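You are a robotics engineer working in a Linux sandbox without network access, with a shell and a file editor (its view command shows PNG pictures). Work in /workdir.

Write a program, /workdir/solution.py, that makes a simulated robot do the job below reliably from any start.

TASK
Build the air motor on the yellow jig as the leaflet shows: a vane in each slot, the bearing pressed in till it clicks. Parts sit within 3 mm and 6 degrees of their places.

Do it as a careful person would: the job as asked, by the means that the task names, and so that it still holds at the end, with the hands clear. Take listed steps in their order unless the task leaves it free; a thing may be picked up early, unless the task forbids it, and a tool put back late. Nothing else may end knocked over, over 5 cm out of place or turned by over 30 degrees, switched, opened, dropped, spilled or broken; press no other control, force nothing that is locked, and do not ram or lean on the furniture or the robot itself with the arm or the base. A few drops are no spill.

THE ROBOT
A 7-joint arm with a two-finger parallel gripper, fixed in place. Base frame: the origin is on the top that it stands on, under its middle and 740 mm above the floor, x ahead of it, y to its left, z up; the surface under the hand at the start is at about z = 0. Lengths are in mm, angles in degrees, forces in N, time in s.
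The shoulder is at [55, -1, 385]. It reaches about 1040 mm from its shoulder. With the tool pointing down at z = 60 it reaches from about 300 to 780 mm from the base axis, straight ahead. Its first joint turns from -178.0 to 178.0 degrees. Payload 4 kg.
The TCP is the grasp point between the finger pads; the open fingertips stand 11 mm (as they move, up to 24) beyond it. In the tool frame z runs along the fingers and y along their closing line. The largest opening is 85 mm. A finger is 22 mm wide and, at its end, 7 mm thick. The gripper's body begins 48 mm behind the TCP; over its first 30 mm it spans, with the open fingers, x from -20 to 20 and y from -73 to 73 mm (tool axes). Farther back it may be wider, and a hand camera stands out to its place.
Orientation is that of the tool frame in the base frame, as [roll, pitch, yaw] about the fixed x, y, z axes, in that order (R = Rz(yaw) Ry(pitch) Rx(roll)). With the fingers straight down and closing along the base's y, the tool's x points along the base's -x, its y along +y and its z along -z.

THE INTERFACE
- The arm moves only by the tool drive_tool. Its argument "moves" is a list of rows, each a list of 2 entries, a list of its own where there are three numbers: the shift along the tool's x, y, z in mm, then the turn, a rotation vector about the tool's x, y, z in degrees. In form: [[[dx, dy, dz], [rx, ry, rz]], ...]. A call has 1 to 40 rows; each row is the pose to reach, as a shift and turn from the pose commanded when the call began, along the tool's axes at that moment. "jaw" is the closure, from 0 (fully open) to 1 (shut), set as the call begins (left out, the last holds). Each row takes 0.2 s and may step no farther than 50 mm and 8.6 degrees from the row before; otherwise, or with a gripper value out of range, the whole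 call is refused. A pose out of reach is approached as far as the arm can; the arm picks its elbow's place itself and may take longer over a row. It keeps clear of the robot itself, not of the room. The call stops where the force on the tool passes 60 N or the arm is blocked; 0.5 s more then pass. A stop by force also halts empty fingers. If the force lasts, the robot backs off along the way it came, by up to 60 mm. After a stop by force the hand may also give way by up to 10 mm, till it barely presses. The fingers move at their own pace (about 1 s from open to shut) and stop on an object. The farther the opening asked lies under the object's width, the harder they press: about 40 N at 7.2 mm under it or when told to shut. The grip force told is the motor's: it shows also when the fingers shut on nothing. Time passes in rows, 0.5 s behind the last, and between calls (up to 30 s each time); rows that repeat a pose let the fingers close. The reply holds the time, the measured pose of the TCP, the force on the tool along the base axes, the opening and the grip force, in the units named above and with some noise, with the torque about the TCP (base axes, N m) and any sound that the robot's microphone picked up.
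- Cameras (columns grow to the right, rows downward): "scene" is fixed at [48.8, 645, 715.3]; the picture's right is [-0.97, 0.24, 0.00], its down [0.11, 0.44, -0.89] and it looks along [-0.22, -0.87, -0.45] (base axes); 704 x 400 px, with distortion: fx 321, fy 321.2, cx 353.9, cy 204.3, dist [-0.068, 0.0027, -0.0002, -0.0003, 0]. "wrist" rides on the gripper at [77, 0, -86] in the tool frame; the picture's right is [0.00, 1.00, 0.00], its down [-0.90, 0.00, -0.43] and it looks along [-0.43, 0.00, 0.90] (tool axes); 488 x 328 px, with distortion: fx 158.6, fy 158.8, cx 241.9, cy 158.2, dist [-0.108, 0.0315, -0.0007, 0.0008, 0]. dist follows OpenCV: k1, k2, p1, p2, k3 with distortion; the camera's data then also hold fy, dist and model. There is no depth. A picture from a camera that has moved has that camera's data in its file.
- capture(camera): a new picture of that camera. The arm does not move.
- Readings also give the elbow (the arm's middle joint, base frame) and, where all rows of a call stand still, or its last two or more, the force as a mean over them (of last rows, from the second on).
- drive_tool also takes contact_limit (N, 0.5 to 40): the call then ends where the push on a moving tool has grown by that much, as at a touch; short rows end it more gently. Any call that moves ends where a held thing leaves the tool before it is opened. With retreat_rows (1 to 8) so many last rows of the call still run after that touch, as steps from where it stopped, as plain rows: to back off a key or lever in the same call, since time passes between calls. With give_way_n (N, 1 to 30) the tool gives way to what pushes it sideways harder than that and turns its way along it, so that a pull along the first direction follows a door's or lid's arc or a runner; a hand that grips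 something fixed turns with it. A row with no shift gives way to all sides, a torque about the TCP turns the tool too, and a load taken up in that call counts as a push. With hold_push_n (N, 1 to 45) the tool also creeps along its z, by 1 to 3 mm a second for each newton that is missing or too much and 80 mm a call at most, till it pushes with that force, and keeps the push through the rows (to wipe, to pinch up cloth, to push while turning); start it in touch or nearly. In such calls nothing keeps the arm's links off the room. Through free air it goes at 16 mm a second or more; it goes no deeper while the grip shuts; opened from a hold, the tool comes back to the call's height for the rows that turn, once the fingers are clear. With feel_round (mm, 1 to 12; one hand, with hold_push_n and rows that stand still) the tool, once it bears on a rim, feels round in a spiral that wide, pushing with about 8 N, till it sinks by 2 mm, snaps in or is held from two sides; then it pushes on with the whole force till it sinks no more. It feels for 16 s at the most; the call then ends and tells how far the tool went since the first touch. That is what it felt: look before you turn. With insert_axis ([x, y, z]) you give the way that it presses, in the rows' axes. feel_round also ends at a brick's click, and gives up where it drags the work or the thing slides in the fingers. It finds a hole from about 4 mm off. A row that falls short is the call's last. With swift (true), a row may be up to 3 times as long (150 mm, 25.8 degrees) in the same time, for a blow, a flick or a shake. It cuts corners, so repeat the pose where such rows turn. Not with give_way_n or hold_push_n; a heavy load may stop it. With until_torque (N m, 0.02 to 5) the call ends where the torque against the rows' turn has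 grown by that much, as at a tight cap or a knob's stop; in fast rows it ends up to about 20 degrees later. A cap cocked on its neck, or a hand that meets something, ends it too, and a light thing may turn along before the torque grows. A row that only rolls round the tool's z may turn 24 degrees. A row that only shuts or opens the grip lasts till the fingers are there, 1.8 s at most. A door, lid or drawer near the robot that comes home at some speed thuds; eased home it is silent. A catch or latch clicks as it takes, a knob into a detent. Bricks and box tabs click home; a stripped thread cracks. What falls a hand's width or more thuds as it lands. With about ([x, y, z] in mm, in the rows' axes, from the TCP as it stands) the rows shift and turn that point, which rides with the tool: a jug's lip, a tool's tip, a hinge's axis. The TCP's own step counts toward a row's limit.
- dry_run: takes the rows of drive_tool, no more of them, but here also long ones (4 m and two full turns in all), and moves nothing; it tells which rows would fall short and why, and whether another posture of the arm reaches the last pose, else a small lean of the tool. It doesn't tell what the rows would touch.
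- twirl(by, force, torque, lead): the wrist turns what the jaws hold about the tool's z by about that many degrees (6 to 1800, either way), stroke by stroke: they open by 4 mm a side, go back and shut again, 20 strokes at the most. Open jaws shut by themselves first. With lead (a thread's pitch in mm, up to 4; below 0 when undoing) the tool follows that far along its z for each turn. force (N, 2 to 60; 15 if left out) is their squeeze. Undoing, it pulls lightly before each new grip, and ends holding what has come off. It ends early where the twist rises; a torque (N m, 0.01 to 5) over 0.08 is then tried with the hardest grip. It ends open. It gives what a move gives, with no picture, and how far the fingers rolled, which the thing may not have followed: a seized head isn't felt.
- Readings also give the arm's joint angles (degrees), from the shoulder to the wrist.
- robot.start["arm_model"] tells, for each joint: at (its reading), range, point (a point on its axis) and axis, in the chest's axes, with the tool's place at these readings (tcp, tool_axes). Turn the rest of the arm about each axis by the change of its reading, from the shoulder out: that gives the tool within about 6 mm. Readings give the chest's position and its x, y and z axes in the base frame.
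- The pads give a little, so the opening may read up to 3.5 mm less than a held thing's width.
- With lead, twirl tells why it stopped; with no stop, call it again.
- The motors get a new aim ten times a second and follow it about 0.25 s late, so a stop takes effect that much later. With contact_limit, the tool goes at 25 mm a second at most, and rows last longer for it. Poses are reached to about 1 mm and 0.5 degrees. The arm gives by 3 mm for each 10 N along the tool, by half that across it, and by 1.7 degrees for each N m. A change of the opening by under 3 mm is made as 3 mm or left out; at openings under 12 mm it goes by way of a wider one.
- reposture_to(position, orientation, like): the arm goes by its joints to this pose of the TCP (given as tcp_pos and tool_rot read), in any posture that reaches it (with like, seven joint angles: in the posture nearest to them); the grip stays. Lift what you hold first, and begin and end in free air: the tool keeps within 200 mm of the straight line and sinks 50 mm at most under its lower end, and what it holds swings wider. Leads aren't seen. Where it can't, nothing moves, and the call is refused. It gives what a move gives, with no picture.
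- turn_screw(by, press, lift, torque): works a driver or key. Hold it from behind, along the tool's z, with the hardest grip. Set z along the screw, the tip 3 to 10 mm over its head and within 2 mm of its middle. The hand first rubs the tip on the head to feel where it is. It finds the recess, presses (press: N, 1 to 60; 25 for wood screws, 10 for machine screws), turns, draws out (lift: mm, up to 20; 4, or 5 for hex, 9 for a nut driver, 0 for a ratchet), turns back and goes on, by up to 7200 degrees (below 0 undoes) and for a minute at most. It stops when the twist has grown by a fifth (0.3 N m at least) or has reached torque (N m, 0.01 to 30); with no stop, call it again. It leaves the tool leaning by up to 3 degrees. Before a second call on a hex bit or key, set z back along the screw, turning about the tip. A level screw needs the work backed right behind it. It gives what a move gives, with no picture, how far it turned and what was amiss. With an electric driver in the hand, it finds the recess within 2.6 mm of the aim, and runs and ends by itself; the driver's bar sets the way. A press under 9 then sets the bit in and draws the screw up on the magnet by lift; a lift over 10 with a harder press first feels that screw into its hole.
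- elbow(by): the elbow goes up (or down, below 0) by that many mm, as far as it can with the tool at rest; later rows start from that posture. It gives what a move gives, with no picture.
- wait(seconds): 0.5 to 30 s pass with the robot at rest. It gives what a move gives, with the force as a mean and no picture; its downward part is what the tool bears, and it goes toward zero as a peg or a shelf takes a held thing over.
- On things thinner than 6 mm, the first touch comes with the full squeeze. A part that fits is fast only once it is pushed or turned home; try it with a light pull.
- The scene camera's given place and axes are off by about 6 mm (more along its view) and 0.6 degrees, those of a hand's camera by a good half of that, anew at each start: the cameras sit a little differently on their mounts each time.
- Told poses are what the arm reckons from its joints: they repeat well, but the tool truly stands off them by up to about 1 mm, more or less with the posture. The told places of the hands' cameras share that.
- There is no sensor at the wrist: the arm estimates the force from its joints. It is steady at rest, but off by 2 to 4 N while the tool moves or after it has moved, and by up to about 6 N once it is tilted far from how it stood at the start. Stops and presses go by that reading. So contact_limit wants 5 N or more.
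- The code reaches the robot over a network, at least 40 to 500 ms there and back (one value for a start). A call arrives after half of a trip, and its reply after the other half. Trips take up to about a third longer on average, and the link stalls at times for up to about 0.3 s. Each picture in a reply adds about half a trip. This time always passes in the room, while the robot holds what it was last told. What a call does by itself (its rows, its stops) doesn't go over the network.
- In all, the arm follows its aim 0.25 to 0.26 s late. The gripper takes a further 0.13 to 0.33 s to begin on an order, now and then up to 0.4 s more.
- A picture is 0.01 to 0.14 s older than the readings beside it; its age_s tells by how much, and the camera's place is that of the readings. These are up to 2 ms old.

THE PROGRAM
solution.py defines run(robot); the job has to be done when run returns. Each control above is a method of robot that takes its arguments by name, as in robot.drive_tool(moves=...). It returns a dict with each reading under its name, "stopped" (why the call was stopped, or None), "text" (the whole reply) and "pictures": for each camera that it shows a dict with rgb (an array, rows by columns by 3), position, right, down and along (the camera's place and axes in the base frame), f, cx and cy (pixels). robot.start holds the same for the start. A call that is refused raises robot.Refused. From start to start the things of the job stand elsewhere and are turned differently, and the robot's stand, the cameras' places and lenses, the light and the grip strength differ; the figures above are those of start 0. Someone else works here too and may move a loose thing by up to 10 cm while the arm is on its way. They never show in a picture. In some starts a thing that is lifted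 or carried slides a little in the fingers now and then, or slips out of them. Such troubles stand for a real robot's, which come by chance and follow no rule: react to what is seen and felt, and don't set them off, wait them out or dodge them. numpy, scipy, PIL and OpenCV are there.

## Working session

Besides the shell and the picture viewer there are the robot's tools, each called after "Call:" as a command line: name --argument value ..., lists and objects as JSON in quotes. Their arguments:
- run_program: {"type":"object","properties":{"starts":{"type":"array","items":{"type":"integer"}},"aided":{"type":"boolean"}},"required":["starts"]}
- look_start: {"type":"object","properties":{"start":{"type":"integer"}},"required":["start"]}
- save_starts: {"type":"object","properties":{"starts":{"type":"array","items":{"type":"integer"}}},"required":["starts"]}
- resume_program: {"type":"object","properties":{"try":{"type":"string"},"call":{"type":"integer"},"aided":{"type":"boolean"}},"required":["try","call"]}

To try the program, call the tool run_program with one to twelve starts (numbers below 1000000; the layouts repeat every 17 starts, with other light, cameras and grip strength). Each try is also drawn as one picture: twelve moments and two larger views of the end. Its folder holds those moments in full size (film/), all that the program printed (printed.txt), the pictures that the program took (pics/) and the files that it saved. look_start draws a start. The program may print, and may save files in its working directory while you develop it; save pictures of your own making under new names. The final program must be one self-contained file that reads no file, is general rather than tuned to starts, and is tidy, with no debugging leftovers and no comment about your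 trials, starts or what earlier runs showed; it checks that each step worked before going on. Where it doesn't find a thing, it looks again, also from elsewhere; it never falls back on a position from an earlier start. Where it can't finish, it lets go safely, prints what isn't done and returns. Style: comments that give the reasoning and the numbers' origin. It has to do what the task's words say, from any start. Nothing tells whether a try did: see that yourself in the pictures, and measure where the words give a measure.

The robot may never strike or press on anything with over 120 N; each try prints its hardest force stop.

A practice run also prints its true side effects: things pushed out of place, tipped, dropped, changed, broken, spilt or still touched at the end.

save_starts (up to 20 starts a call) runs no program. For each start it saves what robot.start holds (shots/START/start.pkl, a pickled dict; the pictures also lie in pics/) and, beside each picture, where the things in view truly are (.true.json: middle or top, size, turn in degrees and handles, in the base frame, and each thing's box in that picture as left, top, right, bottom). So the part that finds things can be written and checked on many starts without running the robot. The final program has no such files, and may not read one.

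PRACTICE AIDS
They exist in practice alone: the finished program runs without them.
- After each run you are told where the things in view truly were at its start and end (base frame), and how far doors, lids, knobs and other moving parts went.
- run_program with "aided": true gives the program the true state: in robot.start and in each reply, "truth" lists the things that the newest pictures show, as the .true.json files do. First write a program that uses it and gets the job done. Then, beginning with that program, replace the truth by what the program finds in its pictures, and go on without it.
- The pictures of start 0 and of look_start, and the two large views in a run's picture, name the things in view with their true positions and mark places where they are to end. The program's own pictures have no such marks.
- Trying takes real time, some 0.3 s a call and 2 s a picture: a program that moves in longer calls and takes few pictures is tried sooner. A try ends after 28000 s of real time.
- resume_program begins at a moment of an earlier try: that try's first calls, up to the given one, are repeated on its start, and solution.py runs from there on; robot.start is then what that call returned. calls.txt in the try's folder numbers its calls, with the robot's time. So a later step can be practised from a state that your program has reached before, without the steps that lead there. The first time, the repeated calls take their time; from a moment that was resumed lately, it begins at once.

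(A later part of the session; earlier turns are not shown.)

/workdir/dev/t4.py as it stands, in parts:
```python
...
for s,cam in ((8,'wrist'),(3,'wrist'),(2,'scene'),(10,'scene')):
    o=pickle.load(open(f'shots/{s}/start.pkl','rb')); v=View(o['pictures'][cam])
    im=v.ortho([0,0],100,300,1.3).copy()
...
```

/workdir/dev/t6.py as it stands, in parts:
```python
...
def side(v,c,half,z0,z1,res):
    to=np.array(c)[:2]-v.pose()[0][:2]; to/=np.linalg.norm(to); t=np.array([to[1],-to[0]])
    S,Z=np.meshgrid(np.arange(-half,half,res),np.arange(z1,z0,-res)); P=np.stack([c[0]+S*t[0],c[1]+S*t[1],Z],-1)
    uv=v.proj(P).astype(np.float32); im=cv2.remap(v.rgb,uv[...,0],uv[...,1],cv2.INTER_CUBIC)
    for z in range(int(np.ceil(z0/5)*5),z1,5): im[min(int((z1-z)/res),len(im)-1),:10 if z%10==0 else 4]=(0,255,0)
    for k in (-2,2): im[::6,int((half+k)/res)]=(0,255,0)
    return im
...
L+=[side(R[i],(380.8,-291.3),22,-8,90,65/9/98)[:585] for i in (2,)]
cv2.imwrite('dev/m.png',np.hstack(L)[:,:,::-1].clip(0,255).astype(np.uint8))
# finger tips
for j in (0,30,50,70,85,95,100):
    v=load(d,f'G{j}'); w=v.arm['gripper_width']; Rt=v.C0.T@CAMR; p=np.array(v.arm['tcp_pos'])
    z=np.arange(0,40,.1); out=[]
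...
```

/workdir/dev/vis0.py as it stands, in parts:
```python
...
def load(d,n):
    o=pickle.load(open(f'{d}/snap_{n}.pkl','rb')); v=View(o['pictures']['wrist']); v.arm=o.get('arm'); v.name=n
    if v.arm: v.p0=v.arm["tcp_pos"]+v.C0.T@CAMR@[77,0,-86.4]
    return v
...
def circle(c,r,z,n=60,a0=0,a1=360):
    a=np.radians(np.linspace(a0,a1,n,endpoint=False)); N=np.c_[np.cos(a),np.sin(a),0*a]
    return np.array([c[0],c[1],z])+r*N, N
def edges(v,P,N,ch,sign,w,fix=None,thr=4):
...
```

```bash
mkdir -p /workdir/src && cd /workdir && cat > src/10_head.py <<'E'
"""Builds the air motor on the yellow jig, in the leaflet's order: rotor, cylinder,
six vanes, end plate, bearing.

Everything is found with the hand camera. Its mount is off by several millimetres,
so it is first calibrated on the jig. Parts are then measured by fitting their edges,
on the bench and again in the fingers, and each one is felt into place.
Lengths are in mm, angles in degrees, forces in N.
"""
import copy
from collections import namedtuple

import cv2
import numpy as np
from scipy import ndimage
from scipy.spatial.transform import Rotation

# The jig, measured by touch and from close pictures. Its x runs along the base plate,
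# its y to the back of the bench; the dowel pin stands in front, on the label's side.
JIG_HALF = (65.3, 42.2)
JIG_BASE_TOP = 8.0
JIG_FLOOR = 42.0            # the grey plate that the motor stands on
JIG_RIM_TOP, JIG_RIM_R = 47.0, 33.0
PIN_AT, PIN_TOP = 23.0, 92.0

# The parts, from close pictures. Each has its origin in the middle of its underside,
# z up and, if it has a dowel hole, that hole at y = -PIN_AT like the jig's pin.
ROTOR_R, PINION_LEN, ROTOR_FACE, ROTOR_LEN = 17.7, 22.0, 60.0, 76.0
SLOT_WIDTH, SLOT_ROOT = 4.0, 7.5
CYLINDER_R, CYLINDER_LEN, BORE_R, BORE_SHIFT = 27.0, 38.0, 21.0, 2.4
PLATE_R, PLATE_FLANGE, PLATE_LEN = 27.0, 7.0, 15.0
BEARING_R, BEARING_LEN = 13.0, 8.0
VANE_WIDTH, VANE_THICK, VANE_LEN = 10.0, 3.0, 38.0
RACK_HALF, RACK_TOP, RACK_PITCH, RACK_FLOOR = (110.0, 20.0), 19.0, 36.0, 6.0
BLOCK_R, BLOCK_TOP = 53.0, 29.0     # the wooden rotor block: half its diagonal, its height
MOTOR_FACE = JIG_FLOOR + CYLINDER_LEN   # top of rotor body, vanes and cylinder when home
MOTOR_TOP = JIG_FLOOR - PINION_LEN + ROTOR_LEN

# The robot, from its description and its arm model.
JAW_SPAN = 85.0
FINGER_HALF = 11.0
CAMERA_AT = np.array([77.0, 0.0, -86.0])
CAMERA_AXES = np.array([[0.0, 1.0, 0.0], [-0.9023, 0.0, -0.431], [-0.431, 0.0, 0.9023]])
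UP = np.array([0.0, 0.0, 1.0])


class Trouble(Exception):
    """A step did not work out; the message says what was seen or felt."""


# ---------------------------------------------------------------- geometry

def turn(axis, angle):
    return Rotation.from_euler(axis, angle, degrees=True).as_matrix()


def wrap(angle, period=360.0):
    return (angle + period / 2) % period - period / 2


def towards(angle):
    """Level unit vector(s) at a compass angle about z."""
    a = np.radians(angle)
    return np.stack([np.cos(a), np.sin(a), np.zeros_like(a)], -1)


def bearing_of(vector):
    return float(np.degrees(np.arctan2(vector[1], vector[0])))


def apart(a, b):
    """Level distance between two points."""
    return float(np.hypot(a[0] - b[0], a[1] - b[1]))


class Pose:
    """A place p and axes R; `a @ b` chains poses, `a(points)` maps points."""

    def __init__(self, p=(0.0, 0.0, 0.0), R=np.eye(3)):
        self.p, self.R = np.array(p, float), R

    def __matmul__(self, other):
        return Pose(self.p + self.R @ other.p, self.R @ other.R)

    def __call__(self, points):
        return np.asarray(points, float) @ self.R.T + self.p

    def inverse(self):
        return Pose(-self.R.T @ self.p, self.R.T)

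    def shifted(self, by):
        return Pose(self.p + by, self.R)

    def at_height(self, z):
        return Pose([self.p[0], self.p[1], z], self.R)

    @property
    def yaw(self):
        return bearing_of(self.R[:, 0])


def standing(x, y, z, yaw=0.0):
    return Pose([x, y, z], turn("z", yaw))


def hand(p, heading, tilt=0.0):
    """The tool pointing down, its camera looking towards `heading`. A positive tilt,
    about the closing line, leans the wrist that way and brings the camera over the TCP."""
    return Pose(p, turn("z", heading) @ turn("y", tilt) @ np.diag([-1.0, 1.0, -1.0]))


def heading_and_tilt(pose):
    heading = bearing_of(pose.R[:, 1]) - 90.0
    fingers = pose.R[:, 2]
    return heading, float(np.degrees(np.arctan2(-fingers @ towards(heading), -fingers[2])))


def tip_reach(opening):
    """How far the fingertips stand beyond the TCP. They swing on 57 mm links;
    the curve matches touches on the bench at five openings to 0.2 mm."""
    swing = np.arcsin((opening / 2 - 5.4) / 57.15)
    return 24.3 - 57.15 * (1 - np.cos(swing)) * 0.975


def hand_boxes(opening):
    """The gripper as boxes (low corner, high corner) in the tool frame."""
    half, tip = opening / 2, tip_reach(opening)
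    boxes = [((-20, -40, -78), (20, 40, -48)), ((-38, -42, -110), (38, 42, -62))]
    for low, high in (((-FINGER_HALF, half, tip - 10), (FINGER_HALF, half + 7, tip)),
                      ((-FINGER_HALF, half, tip - 38), (FINGER_HALF, half + 14, tip - 10)),
                      ((-18, half, -60), (18, half + 32, tip - 36))):
        boxes.append((low, high))
        boxes.append(((low[0], -high[1], low[2]), (high[0], -low[1], high[2])))
    return boxes


def corners(low, high):
    return np.array([[x, y, z] for x in (low[0], high[0]) for y in (low[1], high[1])
                     for z in (low[2], high[2])], float)

E
cat > src/20_view.py <<'E'

# ---------------------------------------------------------------- pictures

class View:
    """A picture of the hand camera with the tool's pose at that moment."""

    def __init__(self, picture, tcp, opening, mount):
        axes = np.array([picture["right"], picture["down"], picture["along"]], float)
        # The camera's axes are told with more decimals than the tool's angles.
        self.tool = Pose(tcp, Rotation.from_matrix(axes.T @ CAMERA_AXES).as_matrix())
        self.opening = opening
        self.focal = np.array([picture["f"], picture["fy"]], float)
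        self.centre = np.array([picture["cx"], picture["cy"]], float)
        self.dist = np.array(picture["dist"], float)
        self.rgb = picture["rgb"].astype(np.float32)
        # The bench fills most of the upper half. Scaling each colour to make it a grey
        # of 100 takes out the exposure and the colour cast.
        bench = np.median(self.rgb[:len(self.rgb) // 2].reshape(-1, 3), axis=0)
        r, g, b = np.moveaxis(self.rgb * (100.0 / np.maximum(bench, 20.0)), -1, 0)
        self.channels = {"r": r, "b": b, "grey": (r + g + b) / 3,
                         "yellow": np.minimum(r, g) - b, "red": r - g, "warm": r - b}
        self.set_mount(mount)

    def set_mount(self, mount):
        """Takes the mount's error (shift and turn in the tool frame) into account
        and works out which pixels the gripper hides."""
        self.mount = np.array(mount, float)
        self.clear = np.ones(self.rgb.shape[:2], np.uint8)
        self.clear[:3] = self.clear[-3:] = self.clear[:, :3] = self.clear[:, -3:] = 0
        for low, high in hand_boxes(self.opening):
            outline = self.project(self.tool(corners(low, high))).clip(-2000, 2000)
            cv2.fillConvexPoly(self.clear, cv2.convexHull(np.int32(outline.round())), 0)

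    def camera(self, mount=None):
        mount = self.mount if mount is None else mount
        twist = Rotation.from_rotvec(mount[3:], degrees=True).as_matrix()
        return self.tool @ Pose(CAMERA_AT + mount[:3], twist @ CAMERA_AXES.T)

    def project(self, points, mount=None):
        camera = self.camera(mount)
        q = (np.asarray(points, float) - camera.p) @ camera.R
        # Points behind the camera are sent far outside the picture.
        depth = np.maximum(q[..., 2], 0.2 * np.hypot(q[..., 0], q[..., 1]) + 1e-6)
        x, y = q[..., 0] / depth, q[..., 1] / depth
        k1, k2, p1, p2, k3 = self.dist
        r2 = x * x + y * y
        radial = 1 + r2 * (k1 + r2 * (k2 + r2 * k3))
        return np.stack([x * radial + 2 * p1 * x * y + p2 * (r2 + 2 * x * x),
                         y * radial + 2 * p2 * x * y + p1 * (r2 + 2 * y * y)],
                        -1) * self.focal + self.centre

    def on_level(self, pixels, z):
        """The points at height z that these pixels show."""
        matrix = np.array([[self.focal[0], 0, self.centre[0]],
                           [0, self.focal[1], self.centre[1]], [0, 0, 1]])
        flat = cv2.undistortPointsIter(np.asarray(pixels, float).reshape(-1, 1, 2), matrix,
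                                       self.dist, None, None, (3, 40, 1e-8)).reshape(-1, 2)
        camera = self.camera()
        rays = np.c_[flat, np.ones(len(flat))] @ camera.R.T
        return camera.p + rays * ((z - camera.p[2]) / np.minimum(rays[:, 2], -1e-3))[:, None]

    def sample(self, channel, pixels, order=1):
        return ndimage.map_coordinates(self.channels[channel], [pixels[..., 1], pixels[..., 0]],
                                       order=order, mode="nearest")

    def shows(self, pixels):
        return ndimage.map_coordinates(self.clear, [pixels[..., 1], pixels[..., 0]], order=0) > 0

    def values(self, channel, points):
        """The channel at these points of the room; NaN where the picture doesn't show them."""
        pixels = self.project(points)
        return np.where(self.shows(pixels), self.sample(channel, pixels), np.nan)


# An edge of a model: its points, the unit vectors across and along it, the channel it shows
# in, whether that channel rises (1) or falls (-1) across it or does either (0), and a rule
# `seen(points, across, eye)` for which points a camera at `eye` sees (all in the model's frame).
Edge = namedtuple("Edge", "points across along channel sign seen")


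def always(points, across, eye):
    return np.ones(len(points), bool)


def facing(points, across, eye):
    """The edge's outside is turned to the camera."""
    return ((eye - points) * across).sum(1) > 0


def turned_away(points, across, eye):
    return ~facing(points, across, eye)


def ring(radius, z, channel, sign, seen=always, centre=(0.0, 0.0)):
    count = int(np.clip(3 * radius, 14, 60))
    across = towards(np.arange(count) * 360.0 / count)
    return Edge(radius * across + [centre[0], centre[1], z], across, np.cross(UP, across),
                channel, sign, seen)


def line(start, end, across, count, channel, sign, seen=always):
    start, end = np.array(start, float), np.array(end, float)
    along = (end - start) / np.linalg.norm(end - start)
    return Edge(np.linspace(start, end, count), np.tile(np.array(across, float), (count, 1)),
                np.tile(along, (count, 1)), channel, sign, seen)


def edge_in_view(view, edge, pose):
    """An edge's pixels, their unit normals in the picture, and which of them can be seen."""
    pixels = view.project(pose(edge.points))
    along = view.project(pose(edge.points + 0.1 * edge.along)) - pixels
    across = view.project(pose(edge.points + 0.1 * edge.across)) - pixels
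    normals = along[:, ::-1] * [1, -1] / (np.linalg.norm(along, axis=1, keepdims=True) + 1e-12)
    normals *= np.where((normals * across).sum(1) < 0, -1, 1)[:, None]
    eye = pose.inverse()(view.camera().p)
    seen = (edge.seen(edge.points, edge.across, eye)
            & view.shows(pixels + 1.5 * normals) & view.shows(pixels - 1.5 * normals))
    return pixels, normals, seen


def edge_strength(view, model, pose, shifts, span=1.0):
    """How well the model's edges show when it is moved by each of the shifts: the mean
    step over 2 * span pixels. The root keeps a few very strong steps from deciding."""
    total, count = np.zeros(len(shifts)), 0
    for edge in model:
        _, normals, seen = edge_in_view(view, edge, pose)
        pixels = view.project(pose(edge.points[seen])[None] + shifts[:, None])
        step = (view.sample(edge.channel, pixels + span * normals[seen])
                - view.sample(edge.channel, pixels - span * normals[seen]))
        step = step * edge.sign if edge.sign else np.abs(step)
        total += (np.sign(step) * np.sqrt(np.abs(step)) * view.shows(pixels)).sum(1)
        count += seen.sum()
    return total / max(count, 0.3 * sum(len(edge.points) for edge in model))


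def scan(views, model, poses, reach, step, span=1.0):
    """The best of these poses, each tried at level shifts of up to `reach`, and its strength."""
    offsets = np.arange(-reach, reach + step / 2, step)
    shifts = np.array([[x, y, 0.0] for x in offsets for y in offsets])
    best, best_strength = None, -np.inf
    for pose in poses:
        strength = np.mean([edge_strength(view, model, pose, shifts, span) for view in views], 0)
        if strength.max() > best_strength:
            best, best_strength = pose.shifted(shifts[strength.argmax()]), strength.max()
    return best, float(best_strength)


def find_edges(view, model, pose, width):
    """Looks for the steepest step within `width` pixels across each visible edge point.
    Gives the model points that found one, its place and normal, and how many were tried."""
    offsets = np.arange(-width - 0.5, width + 0.51, 0.25)
    found, tried = [], 0
    for edge in model:
        pixels, normals, seen = edge_in_view(view, edge, pose)
        points, pixels, normals = edge.points[seen], pixels[seen], normals[seen]
        tried += len(points)
        profile = view.sample(edge.channel, pixels[:, None] + offsets[:, None] * normals[:, None])
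        slope = profile[:, 4:] - profile[:, :-4]       # over one pixel
        slope = slope * edge.sign if edge.sign else np.abs(slope)
        peak = slope.argmax(1)
        top = slope.max(1, keepdims=True)
        # The middle of the peak's upper half is steadier than its very top.
        near = np.abs(np.arange(slope.shape[1]) - peak[:, None]) <= 4
        weight = np.maximum(slope - 0.6 * top, 0) * near + 1e-9
        offset = (weight * offsets[2:-2]).sum(1) / weight.sum(1)
        good = (peak > 0) & (peak < slope.shape[1] - 1) & (top[:, 0] > 4.0)    # above the grain
        found.append(np.c_[points, pixels + offset[:, None] * normals, normals][good])
    found = np.vstack(found)
    return found[:, :3], found[:, 3:5], found[:, 5:], tried


def solve(misses, start, prior, spread):
    """Robust Gauss-Newton: makes misses(x), in pixels, small while x stays within about
    `spread` of `prior`. Edges are found to about 0.3 pixel; larger misses count less."""
    x, spread = np.array(start, float), np.array(spread, float)
    for _ in range(6):
        miss = misses(x)
        slopes = np.stack([(misses(x + 0.01 * unit) - miss) / 0.01 for unit in np.eye(len(x))], 1)
        weight = 1 / (0.4 ** 2 + miss ** 2)
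        x -= np.linalg.solve((slopes.T * weight) @ slopes + np.diag(spread ** -2.0),
                             (slopes.T * weight) @ miss + (x - prior) / spread ** 2)
    return x


def fit(views, model, pose_of, spread, widths=(2.5, 1.5, 1.2)):
    """Fits pose_of(x), from x = 0, to the views' edges. Gives the pose and the share of
    the visible edge points that have a step within 0.7 pixel of them."""
    x = prior = np.zeros(len(spread))
    for width in widths:
        found = [find_edges(view, model, pose_of(x), width) for view in views]

        def misses(y):
            pose = pose_of(y)
            return np.concatenate([((view.project(pose(points)) - pixels) * normals).sum(1)
                                   for view, (points, pixels, normals, _) in zip(views, found)])
        x = solve(misses, x, prior, spread)
    tried = max(sum(f[3] for f in found), 0.2 * len(views) * sum(len(e.points) for e in model))
    return pose_of(x), float((np.abs(misses(x)) < 0.7).sum() / tried)


def fit_standing(views, model, pose, rise=0.01, spin=10.0, widths=(2.5, 1.5, 1.2)):
    """Fits the place and yaw of a thing that keeps its lean; `rise` and `spin` are how far
    its height and its yaw may be off."""
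    return fit(views, model, lambda x: Pose(pose.p + x[:3], turn("z", x[3]) @ pose.R),
               (5.0, 5.0, rise, spin), widths)

E
cat > src/30_jig.py <<'E'

# ---------------------------------------------------------------- the jig

def jig_model():
    """The jig's edges, at the places where close pictures from all sides put them."""
    def beside_cup(points, across, eye):
        seen = turned_away(points, across, eye)
        for z in (20.0, 33.0, JIG_RIM_TOP):
            sight = points + (eye - points) * (z - points[:, 2:]) / (eye[2] - points[:, 2:])
            seen &= np.hypot(sight[:, 0], sight[:, 1]) > JIG_RIM_R + 3
        return seen

    def against_bench(points, across, eye):
        behind = points + (points - eye) * (points[:, 2:] - JIG_BASE_TOP) / (eye[2] - points[:, 2:])
        return turned_away(points, across, eye) & (np.abs(behind[:, :2]) > np.add(JIG_HALF, 3)).any(1)

    a, b = JIG_HALF
    z = JIG_BASE_TOP - 2.0      # the paint ends under a 2 mm bevel
    model = []
    for channel in ("yellow", "r"):
        for s in (-1, 1):
            model.append(line((s * a, -0.9 * b, z), (s * a, 0.9 * b, z), (s, 0, 0), 12, channel, -1, beside_cup))
            model.append(line((-0.9 * a, s * b, z), (0.9 * a, s * b, z), (0, s, 0), 18, channel, -1, beside_cup))
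    return model + [ring(32.9, JIG_RIM_TOP, "r", -1, against_bench),
                    ring(27.6, JIG_RIM_TOP - 1.3, "yellow", 1, facing),
                    ring(26.7, JIG_FLOOR + 1.2, "b", -1, turned_away),
                    ring(6.8, JIG_FLOOR - 0.3, "b", 1)]


JIG = jig_model()


def blobs(mask, least):
    """The pixels (column, row) of each connected patch with at least so many of them."""
    labels, count = ndimage.label(mask, np.ones((3, 3)))
    patches = [np.argwhere(labels[box] == k + 1)[:, ::-1] + [box[1].start, box[0].start]
               for k, box in enumerate(ndimage.find_objects(labels, count))]
    return [patch for patch in patches if len(patch) >= least]


def spot_jig(view):
    """The jig's rough pose (its yaw only up to a half turn) and how well it shows.
    The leaflet's drawings of it lose, as they are darker than the paper around them."""
    best = None, 0.0
    yellow = (view.channels["yellow"] > 0.4 * view.channels["r"]) & (view.channels["r"] > 90)
    for patch in blobs(yellow & (view.clear > 0), 60):
        points = view.on_level(patch, 20.0)
        middle = points.mean(0)
        if not 40 < np.ptp(points[:, :2], axis=0).max() < 260 or apart(middle, (0, 0)) > 900:
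            continue
        poses = [standing(middle[0], middle[1], 0.0, yaw) for yaw in range(0, 180, 10)]
        pose, _ = scan([view], JIG, poses, 30.0, 5.0, span=2.0)
        poses = [standing(*pose.p, pose.yaw + d) for d in (-6, -3, 0, 3, 6)]
        best = max(best, scan([view], JIG, poses, 6.0, 1.5, span=1.5), key=lambda found: found[1])
    return best


def calibrate(views, jig):
    """Solves for the jig's pose and the camera mount's error together, from views that
    look at the jig from several sides. Gives both and the share of edge points that fit."""
    def pose_of(x):
        return standing(jig.p[0] + x[6], jig.p[1] + x[7], 0.0, jig.yaw + x[8])

    # Until the mount is known, each view needs its own fit to pick the right edges.
    poses = []
    for view in views:
        rough = [standing(jig.p[0], jig.p[1], z, jig.yaw) for z in (-8, -4, 0, 4, 8)]
        poses.append(fit_standing([view], JIG, scan([view], JIG, rough, 18.0, 1.5, 1.5)[0], rise=8.0)[0])
    x = np.r_[views[0].mount, 0.0, 0.0, 0.0]
    for width in (2.0, 1.5, 1.2):
        found = [find_edges(view, JIG, pose, width) for view, pose in zip(views, poses)]

        def misses(y):
            pose = pose_of(y)
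            return np.concatenate([((view.project(pose(points), y[:6]) - pixels) * normals).sum(1)
                                   for view, (points, pixels, normals, _) in zip(views, found)])
        for _ in range(2):
            x = solve(misses, x, np.zeros(9), (6, 6, 6, 0.4, 0.4, 0.4, 30, 30, 10))
        for view in views:
            view.set_mount(x[:6])
        poses = [pose_of(x)] * len(views)
    return pose_of(x), x[:6], float((np.abs(misses(x)) < 0.7).sum() / sum(f[3] for f in found))


def label_to_front(views, jig):
    """Settles the jig's half turn by its white label, which lies on the pin's side."""
    label = np.array([[x, y, JIG_BASE_TOP] for x in range(-18, 19, 3) for y in (-39.0, -36.5)])
    whiteness = []
    for half_turn in (0.0, 180.0):
        pose = standing(*jig.p, jig.yaw + half_turn)
        values = [view.values("b", pose(label)) for view in views
                  if pose.inverse()(view.camera().p)[1] < -25.0]     # else the cup hides it
        whiteness.append(np.nanmean(values) if values else np.nan)
    return standing(*jig.p, jig.yaw + 180.0 * int(whiteness[1] > whiteness[0]))

E
cat > dev/dv.py <<'E'
import glob,pickle,json,time,sys,os
exec(''.join(open(f).read() for f in sorted(glob.glob('/workdir/src/[1-8]*.py'))))
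np.set_printoptions(suppress=True,linewidth=200)
def old(d,n,mount=np.zeros(6)):
    o=pickle.load(open(f'{d}/snap_{n}.pkl','rb')); return View(o['pictures']['wrist'],o['arm']['tcp_pos'],o['arm']['gripper_width'],mount)
def startview(s):
    o=pickle.load(open(f'shots/{s}/start.pkl','rb')); return View(o['pictures']['wrist'],o['tcp_pos'],o['gripper_width'],np.zeros(6))
def show(ims,cols,name='dev/m.png'):
    L=[np.clip(i,0,255).astype(np.uint8) for i in ims]
    H=max(i.shape[0] for i in L); W=max(i.shape[1] for i in L)
    L=[np.pad(i,((0,H-i.shape[0]),(0,W-i.shape[1]),(0,0))) for i in L]
    while len(L)%cols: L.append(np.zeros_like(L[0]))
    cv2.imwrite(name,np.vstack([np.hstack(L[i:i+cols]) for i in range(0,len(L),cols)])[:,:,::-1])
def crop(v,c,half,sc,marks=(),text='',gamma=1.):
    c=np.int32(np.round(c)); M=np.array([[sc,0,sc*(half-c[0])],[0,sc,sc*(half-c[1])]],float)
    im=cv2.warpAffine(v.rgb,M,(int(2*half*sc),)*2,flags=cv2.INTER_CUBIC); im=(255*(im.clip(0,255)/255)**gamma).astype(np.uint8)
    for uv in marks:
        for q in uv: cv2.circle(im,tuple(np.int32(np.round((q-c+half)*sc*16))),12,(0,255,0),-1,cv2.LINE_AA,4)
    cv2.putText(im,str(text),(4,16),0,.5,(255,255,0),1,cv2.LINE_AA); return im
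def marks(v,model,pose):
    out=[]
    for e in model:
        p,n,s=edge_in_view(v,e,pose); out.append(p[s])
    return out
def ortho(v,pose,half,res):
    g=np.arange(-half,half+1e-6,res); X,Y=np.meshgrid(g,-g)
    uv=v.project(pose(np.stack([X,Y,0*X],-1))).astype(np.float32); return cv2.remap(v.rgb,uv[...,0],uv[...,1],cv2.INTER_CUBIC)
E
cat > dev/t8.py <<'E'
from dv import *
for s in range(17):
    v=startview(s); t=time.time(); p,q=spot_jig(v); print(s,None if p is None else (np.round(p.p),round(p.yaw)),round(q,2),round(time.time()-t,2))
V=[old('runs/004_start1',n) for n in 'a160 a205 a250 a295 a115 a70 a25 b25 c25 b115 c115 b205 b295 c295 d160'.split()]+[old('runs/006_start1',f't{i}') for i in range(12)]
for sel in (range(27),range(15),range(15,27),[15,17,22,24,25,26],[0,2,4,9,11,13],[16,18,19,20,23,26]):
    W=[V[i] for i in sel]
    for v in W: v.set_mount(np.zeros(6))
    t=time.time(); j,m,q=calibrate(W,standing(455,-180,0,134)); print(np.round(j.p,2),round(label_to_front(W,j).yaw,2),np.round(m,2),round(q,2),round(time.time()-t,1))
    if len(W)==27: pickle.dump(m,open('dev/mount1.pkl','wb')); M=m
L=[]
for j in (0,30,70,100):
    v=old('runs/005_start1',f'G{j}',M); im=v.rgb.copy()*1.4; im[cv2.Canny(v.clear*255,1,1)>0]=(0,255,0); L.append(im[140:])
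show(L,2)
E
python3 dev/t8.py
```

```text
0 None 0.0 0.0
1 (array([ 451., -189.,    0.]), 134) 9.72 0.32
2 (array([ 386., -189.,    0.]), 133) 7.77 0.17
3 (array([ 135., -459.,    0.]), 90) 8.96 0.36
4 (array([ 490., -153.,    0.]), 136) 9.78 0.49
5 (array([ 455., -251.,    0.]), 136) 9.81 0.49
6 (array([417., -76.,   0.]), 136) 8.16 0.46
7 (array([ 448., -253.,    0.]), 136) 8.79 0.34
8 (array([ 376., -187.,    0.]), 136) 8.83 0.16
9 (array([ 474., -223.,    0.]), 134) 3.38 0.14
10 (array([ 417., -143.,    0.]), 136) 9.27 0.86
11 (array([452.,  40.,   0.]), 0) 8.93 0.34
12 (array([ 412., -222.,    0.]), 136) 8.33 0.5
13 (array([ 488., -148.,    0.]), 134) 8.63 0.34
14 (array([ 451., -185.,    0.]), 136) 8.75 0.28
15 (array([366., 269.,   0.]), 43) 8.47 0.32
16 (array([ 520., -190.,    0.]), 136) 8.72 0.17
[ 452.34 -183.88    0.  ] -44.9 [ 0.26  5.44 -6.13 -0.27 -0.34 -0.14] 0.94 4.1
[ 452.38 -183.88    0.  ] -44.87 [-0.05  5.21 -6.17 -0.34 -0.26 -0.18] 0.95 2.4
[ 452.3 -183.9    0. ] -44.89 [ 0.78  5.68 -6.09 -0.21 -0.45 -0.1 ] 0.93 2.0
[ 452.3  -183.98    0.  ] 135.22 [ 1.09  5.51 -6.01 -0.23 -0.51 -0.16] 0.92 1.0
[ 452.3  -183.95    0.  ] 135.07 [ 0.12  5.46 -5.96 -0.31 -0.33 -0.07] 0.94 1.0
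[ 452.31 -183.93    0.  ] 135.02 [ 0.89  6.03 -5.96 -0.16 -0.52 -0.  ] 0.95 1.1
```

View /workdir/dev/m.png

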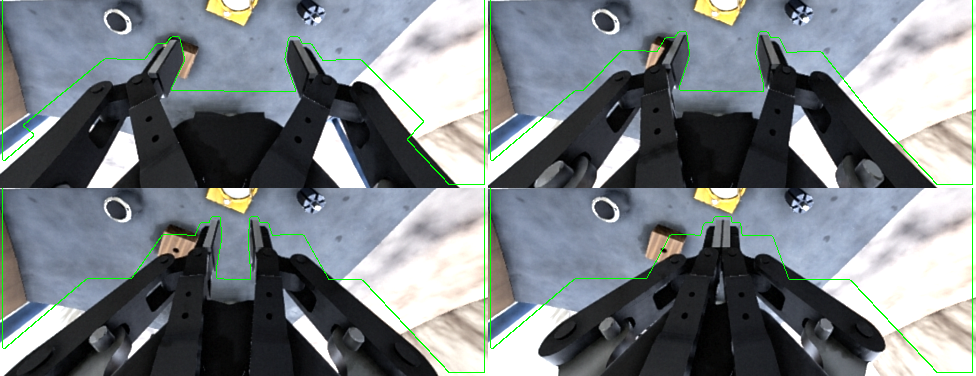

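```bash
cd /workdir; ls -la . src dev runs shots | head -120; cat src/10_head.py
```

```text
.:
total 40
drwxr-xr-x  8 agent agent 4096 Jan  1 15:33 .
drwxr-xr-x 22 root  root  4096 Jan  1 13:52 ..
drwxr-xr-x  2 agent agent 4096 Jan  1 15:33 dev
drwxr-xr-x  2 agent agent 4096 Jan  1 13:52 pics
drwxr-xr-x  7 agent agent 4096 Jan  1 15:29 runs
drwxr-xr-x 19 agent agent 4096 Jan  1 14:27 shots
-rw-r--r--  1 agent agent 5703 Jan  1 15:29 solution.py
drwxr-xr-x  2 agent agent 4096 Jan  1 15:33 src
drwxr-xr-x  3 agent agent 4096 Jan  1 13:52 start0

dev:
total 9764
drwxr-xr-x 2 agent agent    4096 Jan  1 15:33 .
drwxr-xr-x 8 agent agent    4096 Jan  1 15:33 ..
-rw-r--r-- 1 agent agent    1689 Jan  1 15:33 dv.py
-rw-r--r-- 1 agent agent     196 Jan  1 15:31 fix1.pkl
-rw-r--r-- 1 agent agent    2273 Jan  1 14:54 lib0.py
-rw-r--r-- 1 agent agent    1480 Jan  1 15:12 lib1.py
-rw-r--r-- 1 agent agent  546685 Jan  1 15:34 m.png
-rw-r--r-- 1 agent agent 1412355 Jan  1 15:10 m1.png
-rw-r--r-- 1 agent agent     739 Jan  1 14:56 mont.py
-rw-r--r-- 1 agent agent     196 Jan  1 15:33 mount1.pkl
-rw-r--r-- 1 agent agent    1199 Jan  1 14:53 ov.py
-rw-r--r-- 1 agent agent 3938546 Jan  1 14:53 ov_s.png
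-rw-r--r-- 1 agent agent 4021449 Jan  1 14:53 ov_w.png
-rw-r--r-- 1 agent agent    1608 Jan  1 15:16 t1.py
-rw-r--r-- 1 agent agent     717 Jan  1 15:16 t2.py
-rw-r--r-- 1 agent agent    2687 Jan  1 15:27 t3.py
-rw-r--r-- 1 agent agent     707 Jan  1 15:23 t4.py
-rw-r--r-- 1 agent agent     571 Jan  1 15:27 t5.py
-rw-r--r-- 1 agent agent    3267 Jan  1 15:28 t6.py
-rw-r--r-- 1 agent agent    2828 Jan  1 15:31 t7.py
-rw-r--r-- 1 agent agent     923 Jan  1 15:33 t8.py
-rw-r--r-- 1 agent agent    3540 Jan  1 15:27 vis0.py

runs:
total 28
drwxr-xr-x 7 agent agent 4096 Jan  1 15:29 .
drwxr-xr-x 8 agent agent 4096 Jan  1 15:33 ..
drwxr-xr-x 3 agent agent 4096 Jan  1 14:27 002_start1
drwxr-xr-x 4 agent agent 4096 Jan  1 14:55 003_start1
drwxr-xr-x 4 agent agent 4096 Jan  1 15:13 004_start1
drwxr-xr-x 4 agent agent 4096 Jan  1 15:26 005_start1
drwxr-xr-x 4 agent agent 4096 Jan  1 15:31 006_start1

shots:
total 76
drwxr-xr-x 19 agent agent 4096 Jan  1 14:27 .
drwxr-xr-x  8 agent agent 4096 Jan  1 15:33 ..
drwxr-xr-x  3 agent agent 4096 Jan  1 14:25 0
drwxr-xr-x  3 agent agent 4096 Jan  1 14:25 1
drwxr-xr-x  3 agent agent 4096 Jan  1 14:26 10
drwxr-xr-x  3 agent agent 4096 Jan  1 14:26 11
drwxr-xr-x  3 agent agent 4096 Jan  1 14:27 12
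drwxr-xr-x  3 agent agent 4096 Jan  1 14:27 13
drwxr-xr-x  3 agent agent 4096 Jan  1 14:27 14
drwxr-xr-x  3 agent agent 4096 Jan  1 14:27 15
drwxr-xr-x  3 agent agent 4096 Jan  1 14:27 16
drwxr-xr-x  3 agent agent 4096 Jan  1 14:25 2
drwxr-xr-x  3 agent agent 4096 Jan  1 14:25 3
drwxr-xr-x  3 agent agent 4096 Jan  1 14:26 4
drwxr-xr-x  3 agent agent 4096 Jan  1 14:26 5
drwxr-xr-x  3 agent agent 4096 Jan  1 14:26 6
drwxr-xr-x  3 agent agent 4096 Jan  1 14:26 7
drwxr-xr-x  3 agent agent 4096 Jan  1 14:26 8
drwxr-xr-x  3 agent agent 4096 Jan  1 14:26 9

src:
total 36
drwxr-xr-x 2 agent agent  4096 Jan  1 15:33 .
drwxr-xr-x 8 agent agent  4096 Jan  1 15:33 ..
-rw-r--r-- 1 agent agent  5011 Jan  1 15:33 10_head.py
-rw-r--r-- 1 agent agent 10594 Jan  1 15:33 20_view.py
-rw-r--r-- 1 agent agent  4716 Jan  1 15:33 30_jig.py
"""Builds the air motor on the yellow jig, in the leaflet's order: rotor, cylinder,
six vanes, end plate, bearing.

Everything is found with the hand camera. Its mount is off by several millimetres,
so it is first calibrated on the jig. Parts are then measured by fitting their edges,
on the bench and again in the fingers, and each one is felt into place.
Lengths are in mm, angles in degrees, forces in N.
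"""
import copy
from collections import namedtuple

import cv2
import numpy as np
from scipy import ndimage
from scipy.spatial.transform import Rotation

# The jig, measured by touch and from close pictures. Its x runs along the base plate,
# its y to the back of the bench; the dowel pin stands in front, on the label's side.
JIG_HALF = (65.3, 42.2)
JIG_BASE_TOP = 8.0
JIG_FLOOR = 42.0            # the grey plate that the motor stands on
JIG_RIM_TOP, JIG_RIM_R = 47.0, 33.0
PIN_AT, PIN_TOP = 23.0, 92.0

# The parts, from close pictures. Each has its origin in the middle of its underside,
# z up and, if it has a dowel hole, that hole at y = -PIN_AT like the jig's pin.
ROTOR_R, PINION_LEN, ROTOR_FACE, ROTOR_LEN = 17.7, 22.0, 60.0, 76.0
SLOT_WIDTH, SLOT_ROOT = 4.0, 7.5
CYLINDER_R, CYLINDER_LEN, BORE_R, BORE_SHIFT = 27.0, 38.0, 21.0, 2.4
PLATE_R, PLATE_FLANGE, PLATE_LEN = 27.0, 7.0, 15.0
BEARING_R, BEARING_LEN = 13.0, 8.0
VANE_WIDTH, VANE_THICK, VANE_LEN = 10.0, 3.0, 38.0
RACK_HALF, RACK_TOP, RACK_PITCH, RACK_FLOOR = (110.0, 20.0), 19.0, 36.0, 6.0
BLOCK_R, BLOCK_TOP = 53.0, 29.0     # the wooden rotor block: half its diagonal, its height
MOTOR_FACE = JIG_FLOOR + CYLINDER_LEN   # top of rotor body, vanes and cylinder when home
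MOTOR_TOP = JIG_FLOOR - PINION_LEN + ROTOR_LEN

# The robot, from its description and its arm model.
JAW_SPAN = 85.0
FINGER_HALF = 11.0
CAMERA_AT = np.array([77.0, 0.0, -86.0])
CAMERA_AXES = np.array([[0.0, 1.0, 0.0], [-0.9023, 0.0, -0.431], [-0.431, 0.0, 0.9023]])
UP = np.array([0.0, 0.0, 1.0])


class Trouble(Exception):
    """A step did not work out; the message says what was seen or felt."""


# ---------------------------------------------------------------- geometry

def turn(axis, angle):
    return Rotation.from_euler(axis, angle, degrees=True).as_matrix()


def wrap(angle, period=360.0):
    return (angle + period / 2) % period - period / 2


def towards(angle):
    """Level unit vector(s) at a compass angle about z."""
    a = np.radians(angle)
    return np.stack([np.cos(a), np.sin(a), np.zeros_like(a)], -1)


def bearing_of(vector):
    return float(np.degrees(np.arctan2(vector[1], vector[0])))


def apart(a, b):
    """Level distance between two points."""
    return float(np.hypot(a[0] - b[0], a[1] - b[1]))


class Pose:
    """A place p and axes R; `a @ b` chains poses, `a(points)` maps points."""

    def __init__(self, p=(0.0, 0.0, 0.0), R=np.eye(3)):
        self.p, self.R = np.array(p, float), R

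    def __matmul__(self, other):
        return Pose(self.p + self.R @ other.p, self.R @ other.R)

    def __call__(self, points):
        return np.asarray(points, float) @ self.R.T + self.p

    def inverse(self):
        return Pose(-self.R.T @ self.p, self.R.T)

    def shifted(self, by):
        return Pose(self.p + by, self.R)

    def at_height(self, z):
        return Pose([self.p[0], self.p[1], z], self.R)

    @property
    def yaw(self):
        return bearing_of(self.R[:, 0])


def standing(x, y, z, yaw=0.0):
    return Pose([x, y, z], turn("z", yaw))


def hand(p, heading, tilt=0.0):
    """The tool pointing down, its camera looking towards `heading`. A positive tilt,
    about the closing line, leans the wrist that way and brings the camera over the TCP."""
    return Pose(p, turn("z", heading) @ turn("y", tilt) @ np.diag([-1.0, 1.0, -1.0]))


def heading_and_tilt(pose):
    heading = bearing_of(pose.R[:, 1]) - 90.0
    fingers = pose.R[:, 2]
    return heading, float(np.degrees(np.arctan2(-fingers @ towards(heading), -fingers[2])))


def tip_reach(opening):
    """How far the fingertips stand beyond the TCP. They swing on 57 mm links;
    the curve matches touches on the bench at five openings to 0.2 mm."""
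    swing = np.arcsin((opening / 2 - 5.4) / 57.15)
    return 24.3 - 57.15 * (1 - np.cos(swing)) * 0.975


def hand_boxes(opening):
    """The gripper as boxes (low corner, high corner) in the tool frame."""
    half, tip = opening / 2, tip_reach(opening)
    boxes = [((-20, -40, -78), (20, 40, -48)), ((-38, -42, -110), (38, 42, -62))]
    for low, high in (((-FINGER_HALF, half, tip - 10), (FINGER_HALF, half + 7, tip)),
                      ((-FINGER_HALF, half, tip - 38), (FINGER_HALF, half + 14, tip - 10)),
                      ((-18, half, -60), (18, half + 32, tip - 36))):
        boxes.append((low, high))
        boxes.append(((low[0], -high[1], low[2]), (high[0], -low[1], high[2])))
    return boxes


def corners(low, high):
    return np.array([[x, y, z] for x in (low[0], high[0]) for y in (low[1], high[1])
                     for z in (low[2], high[2])], float)
```

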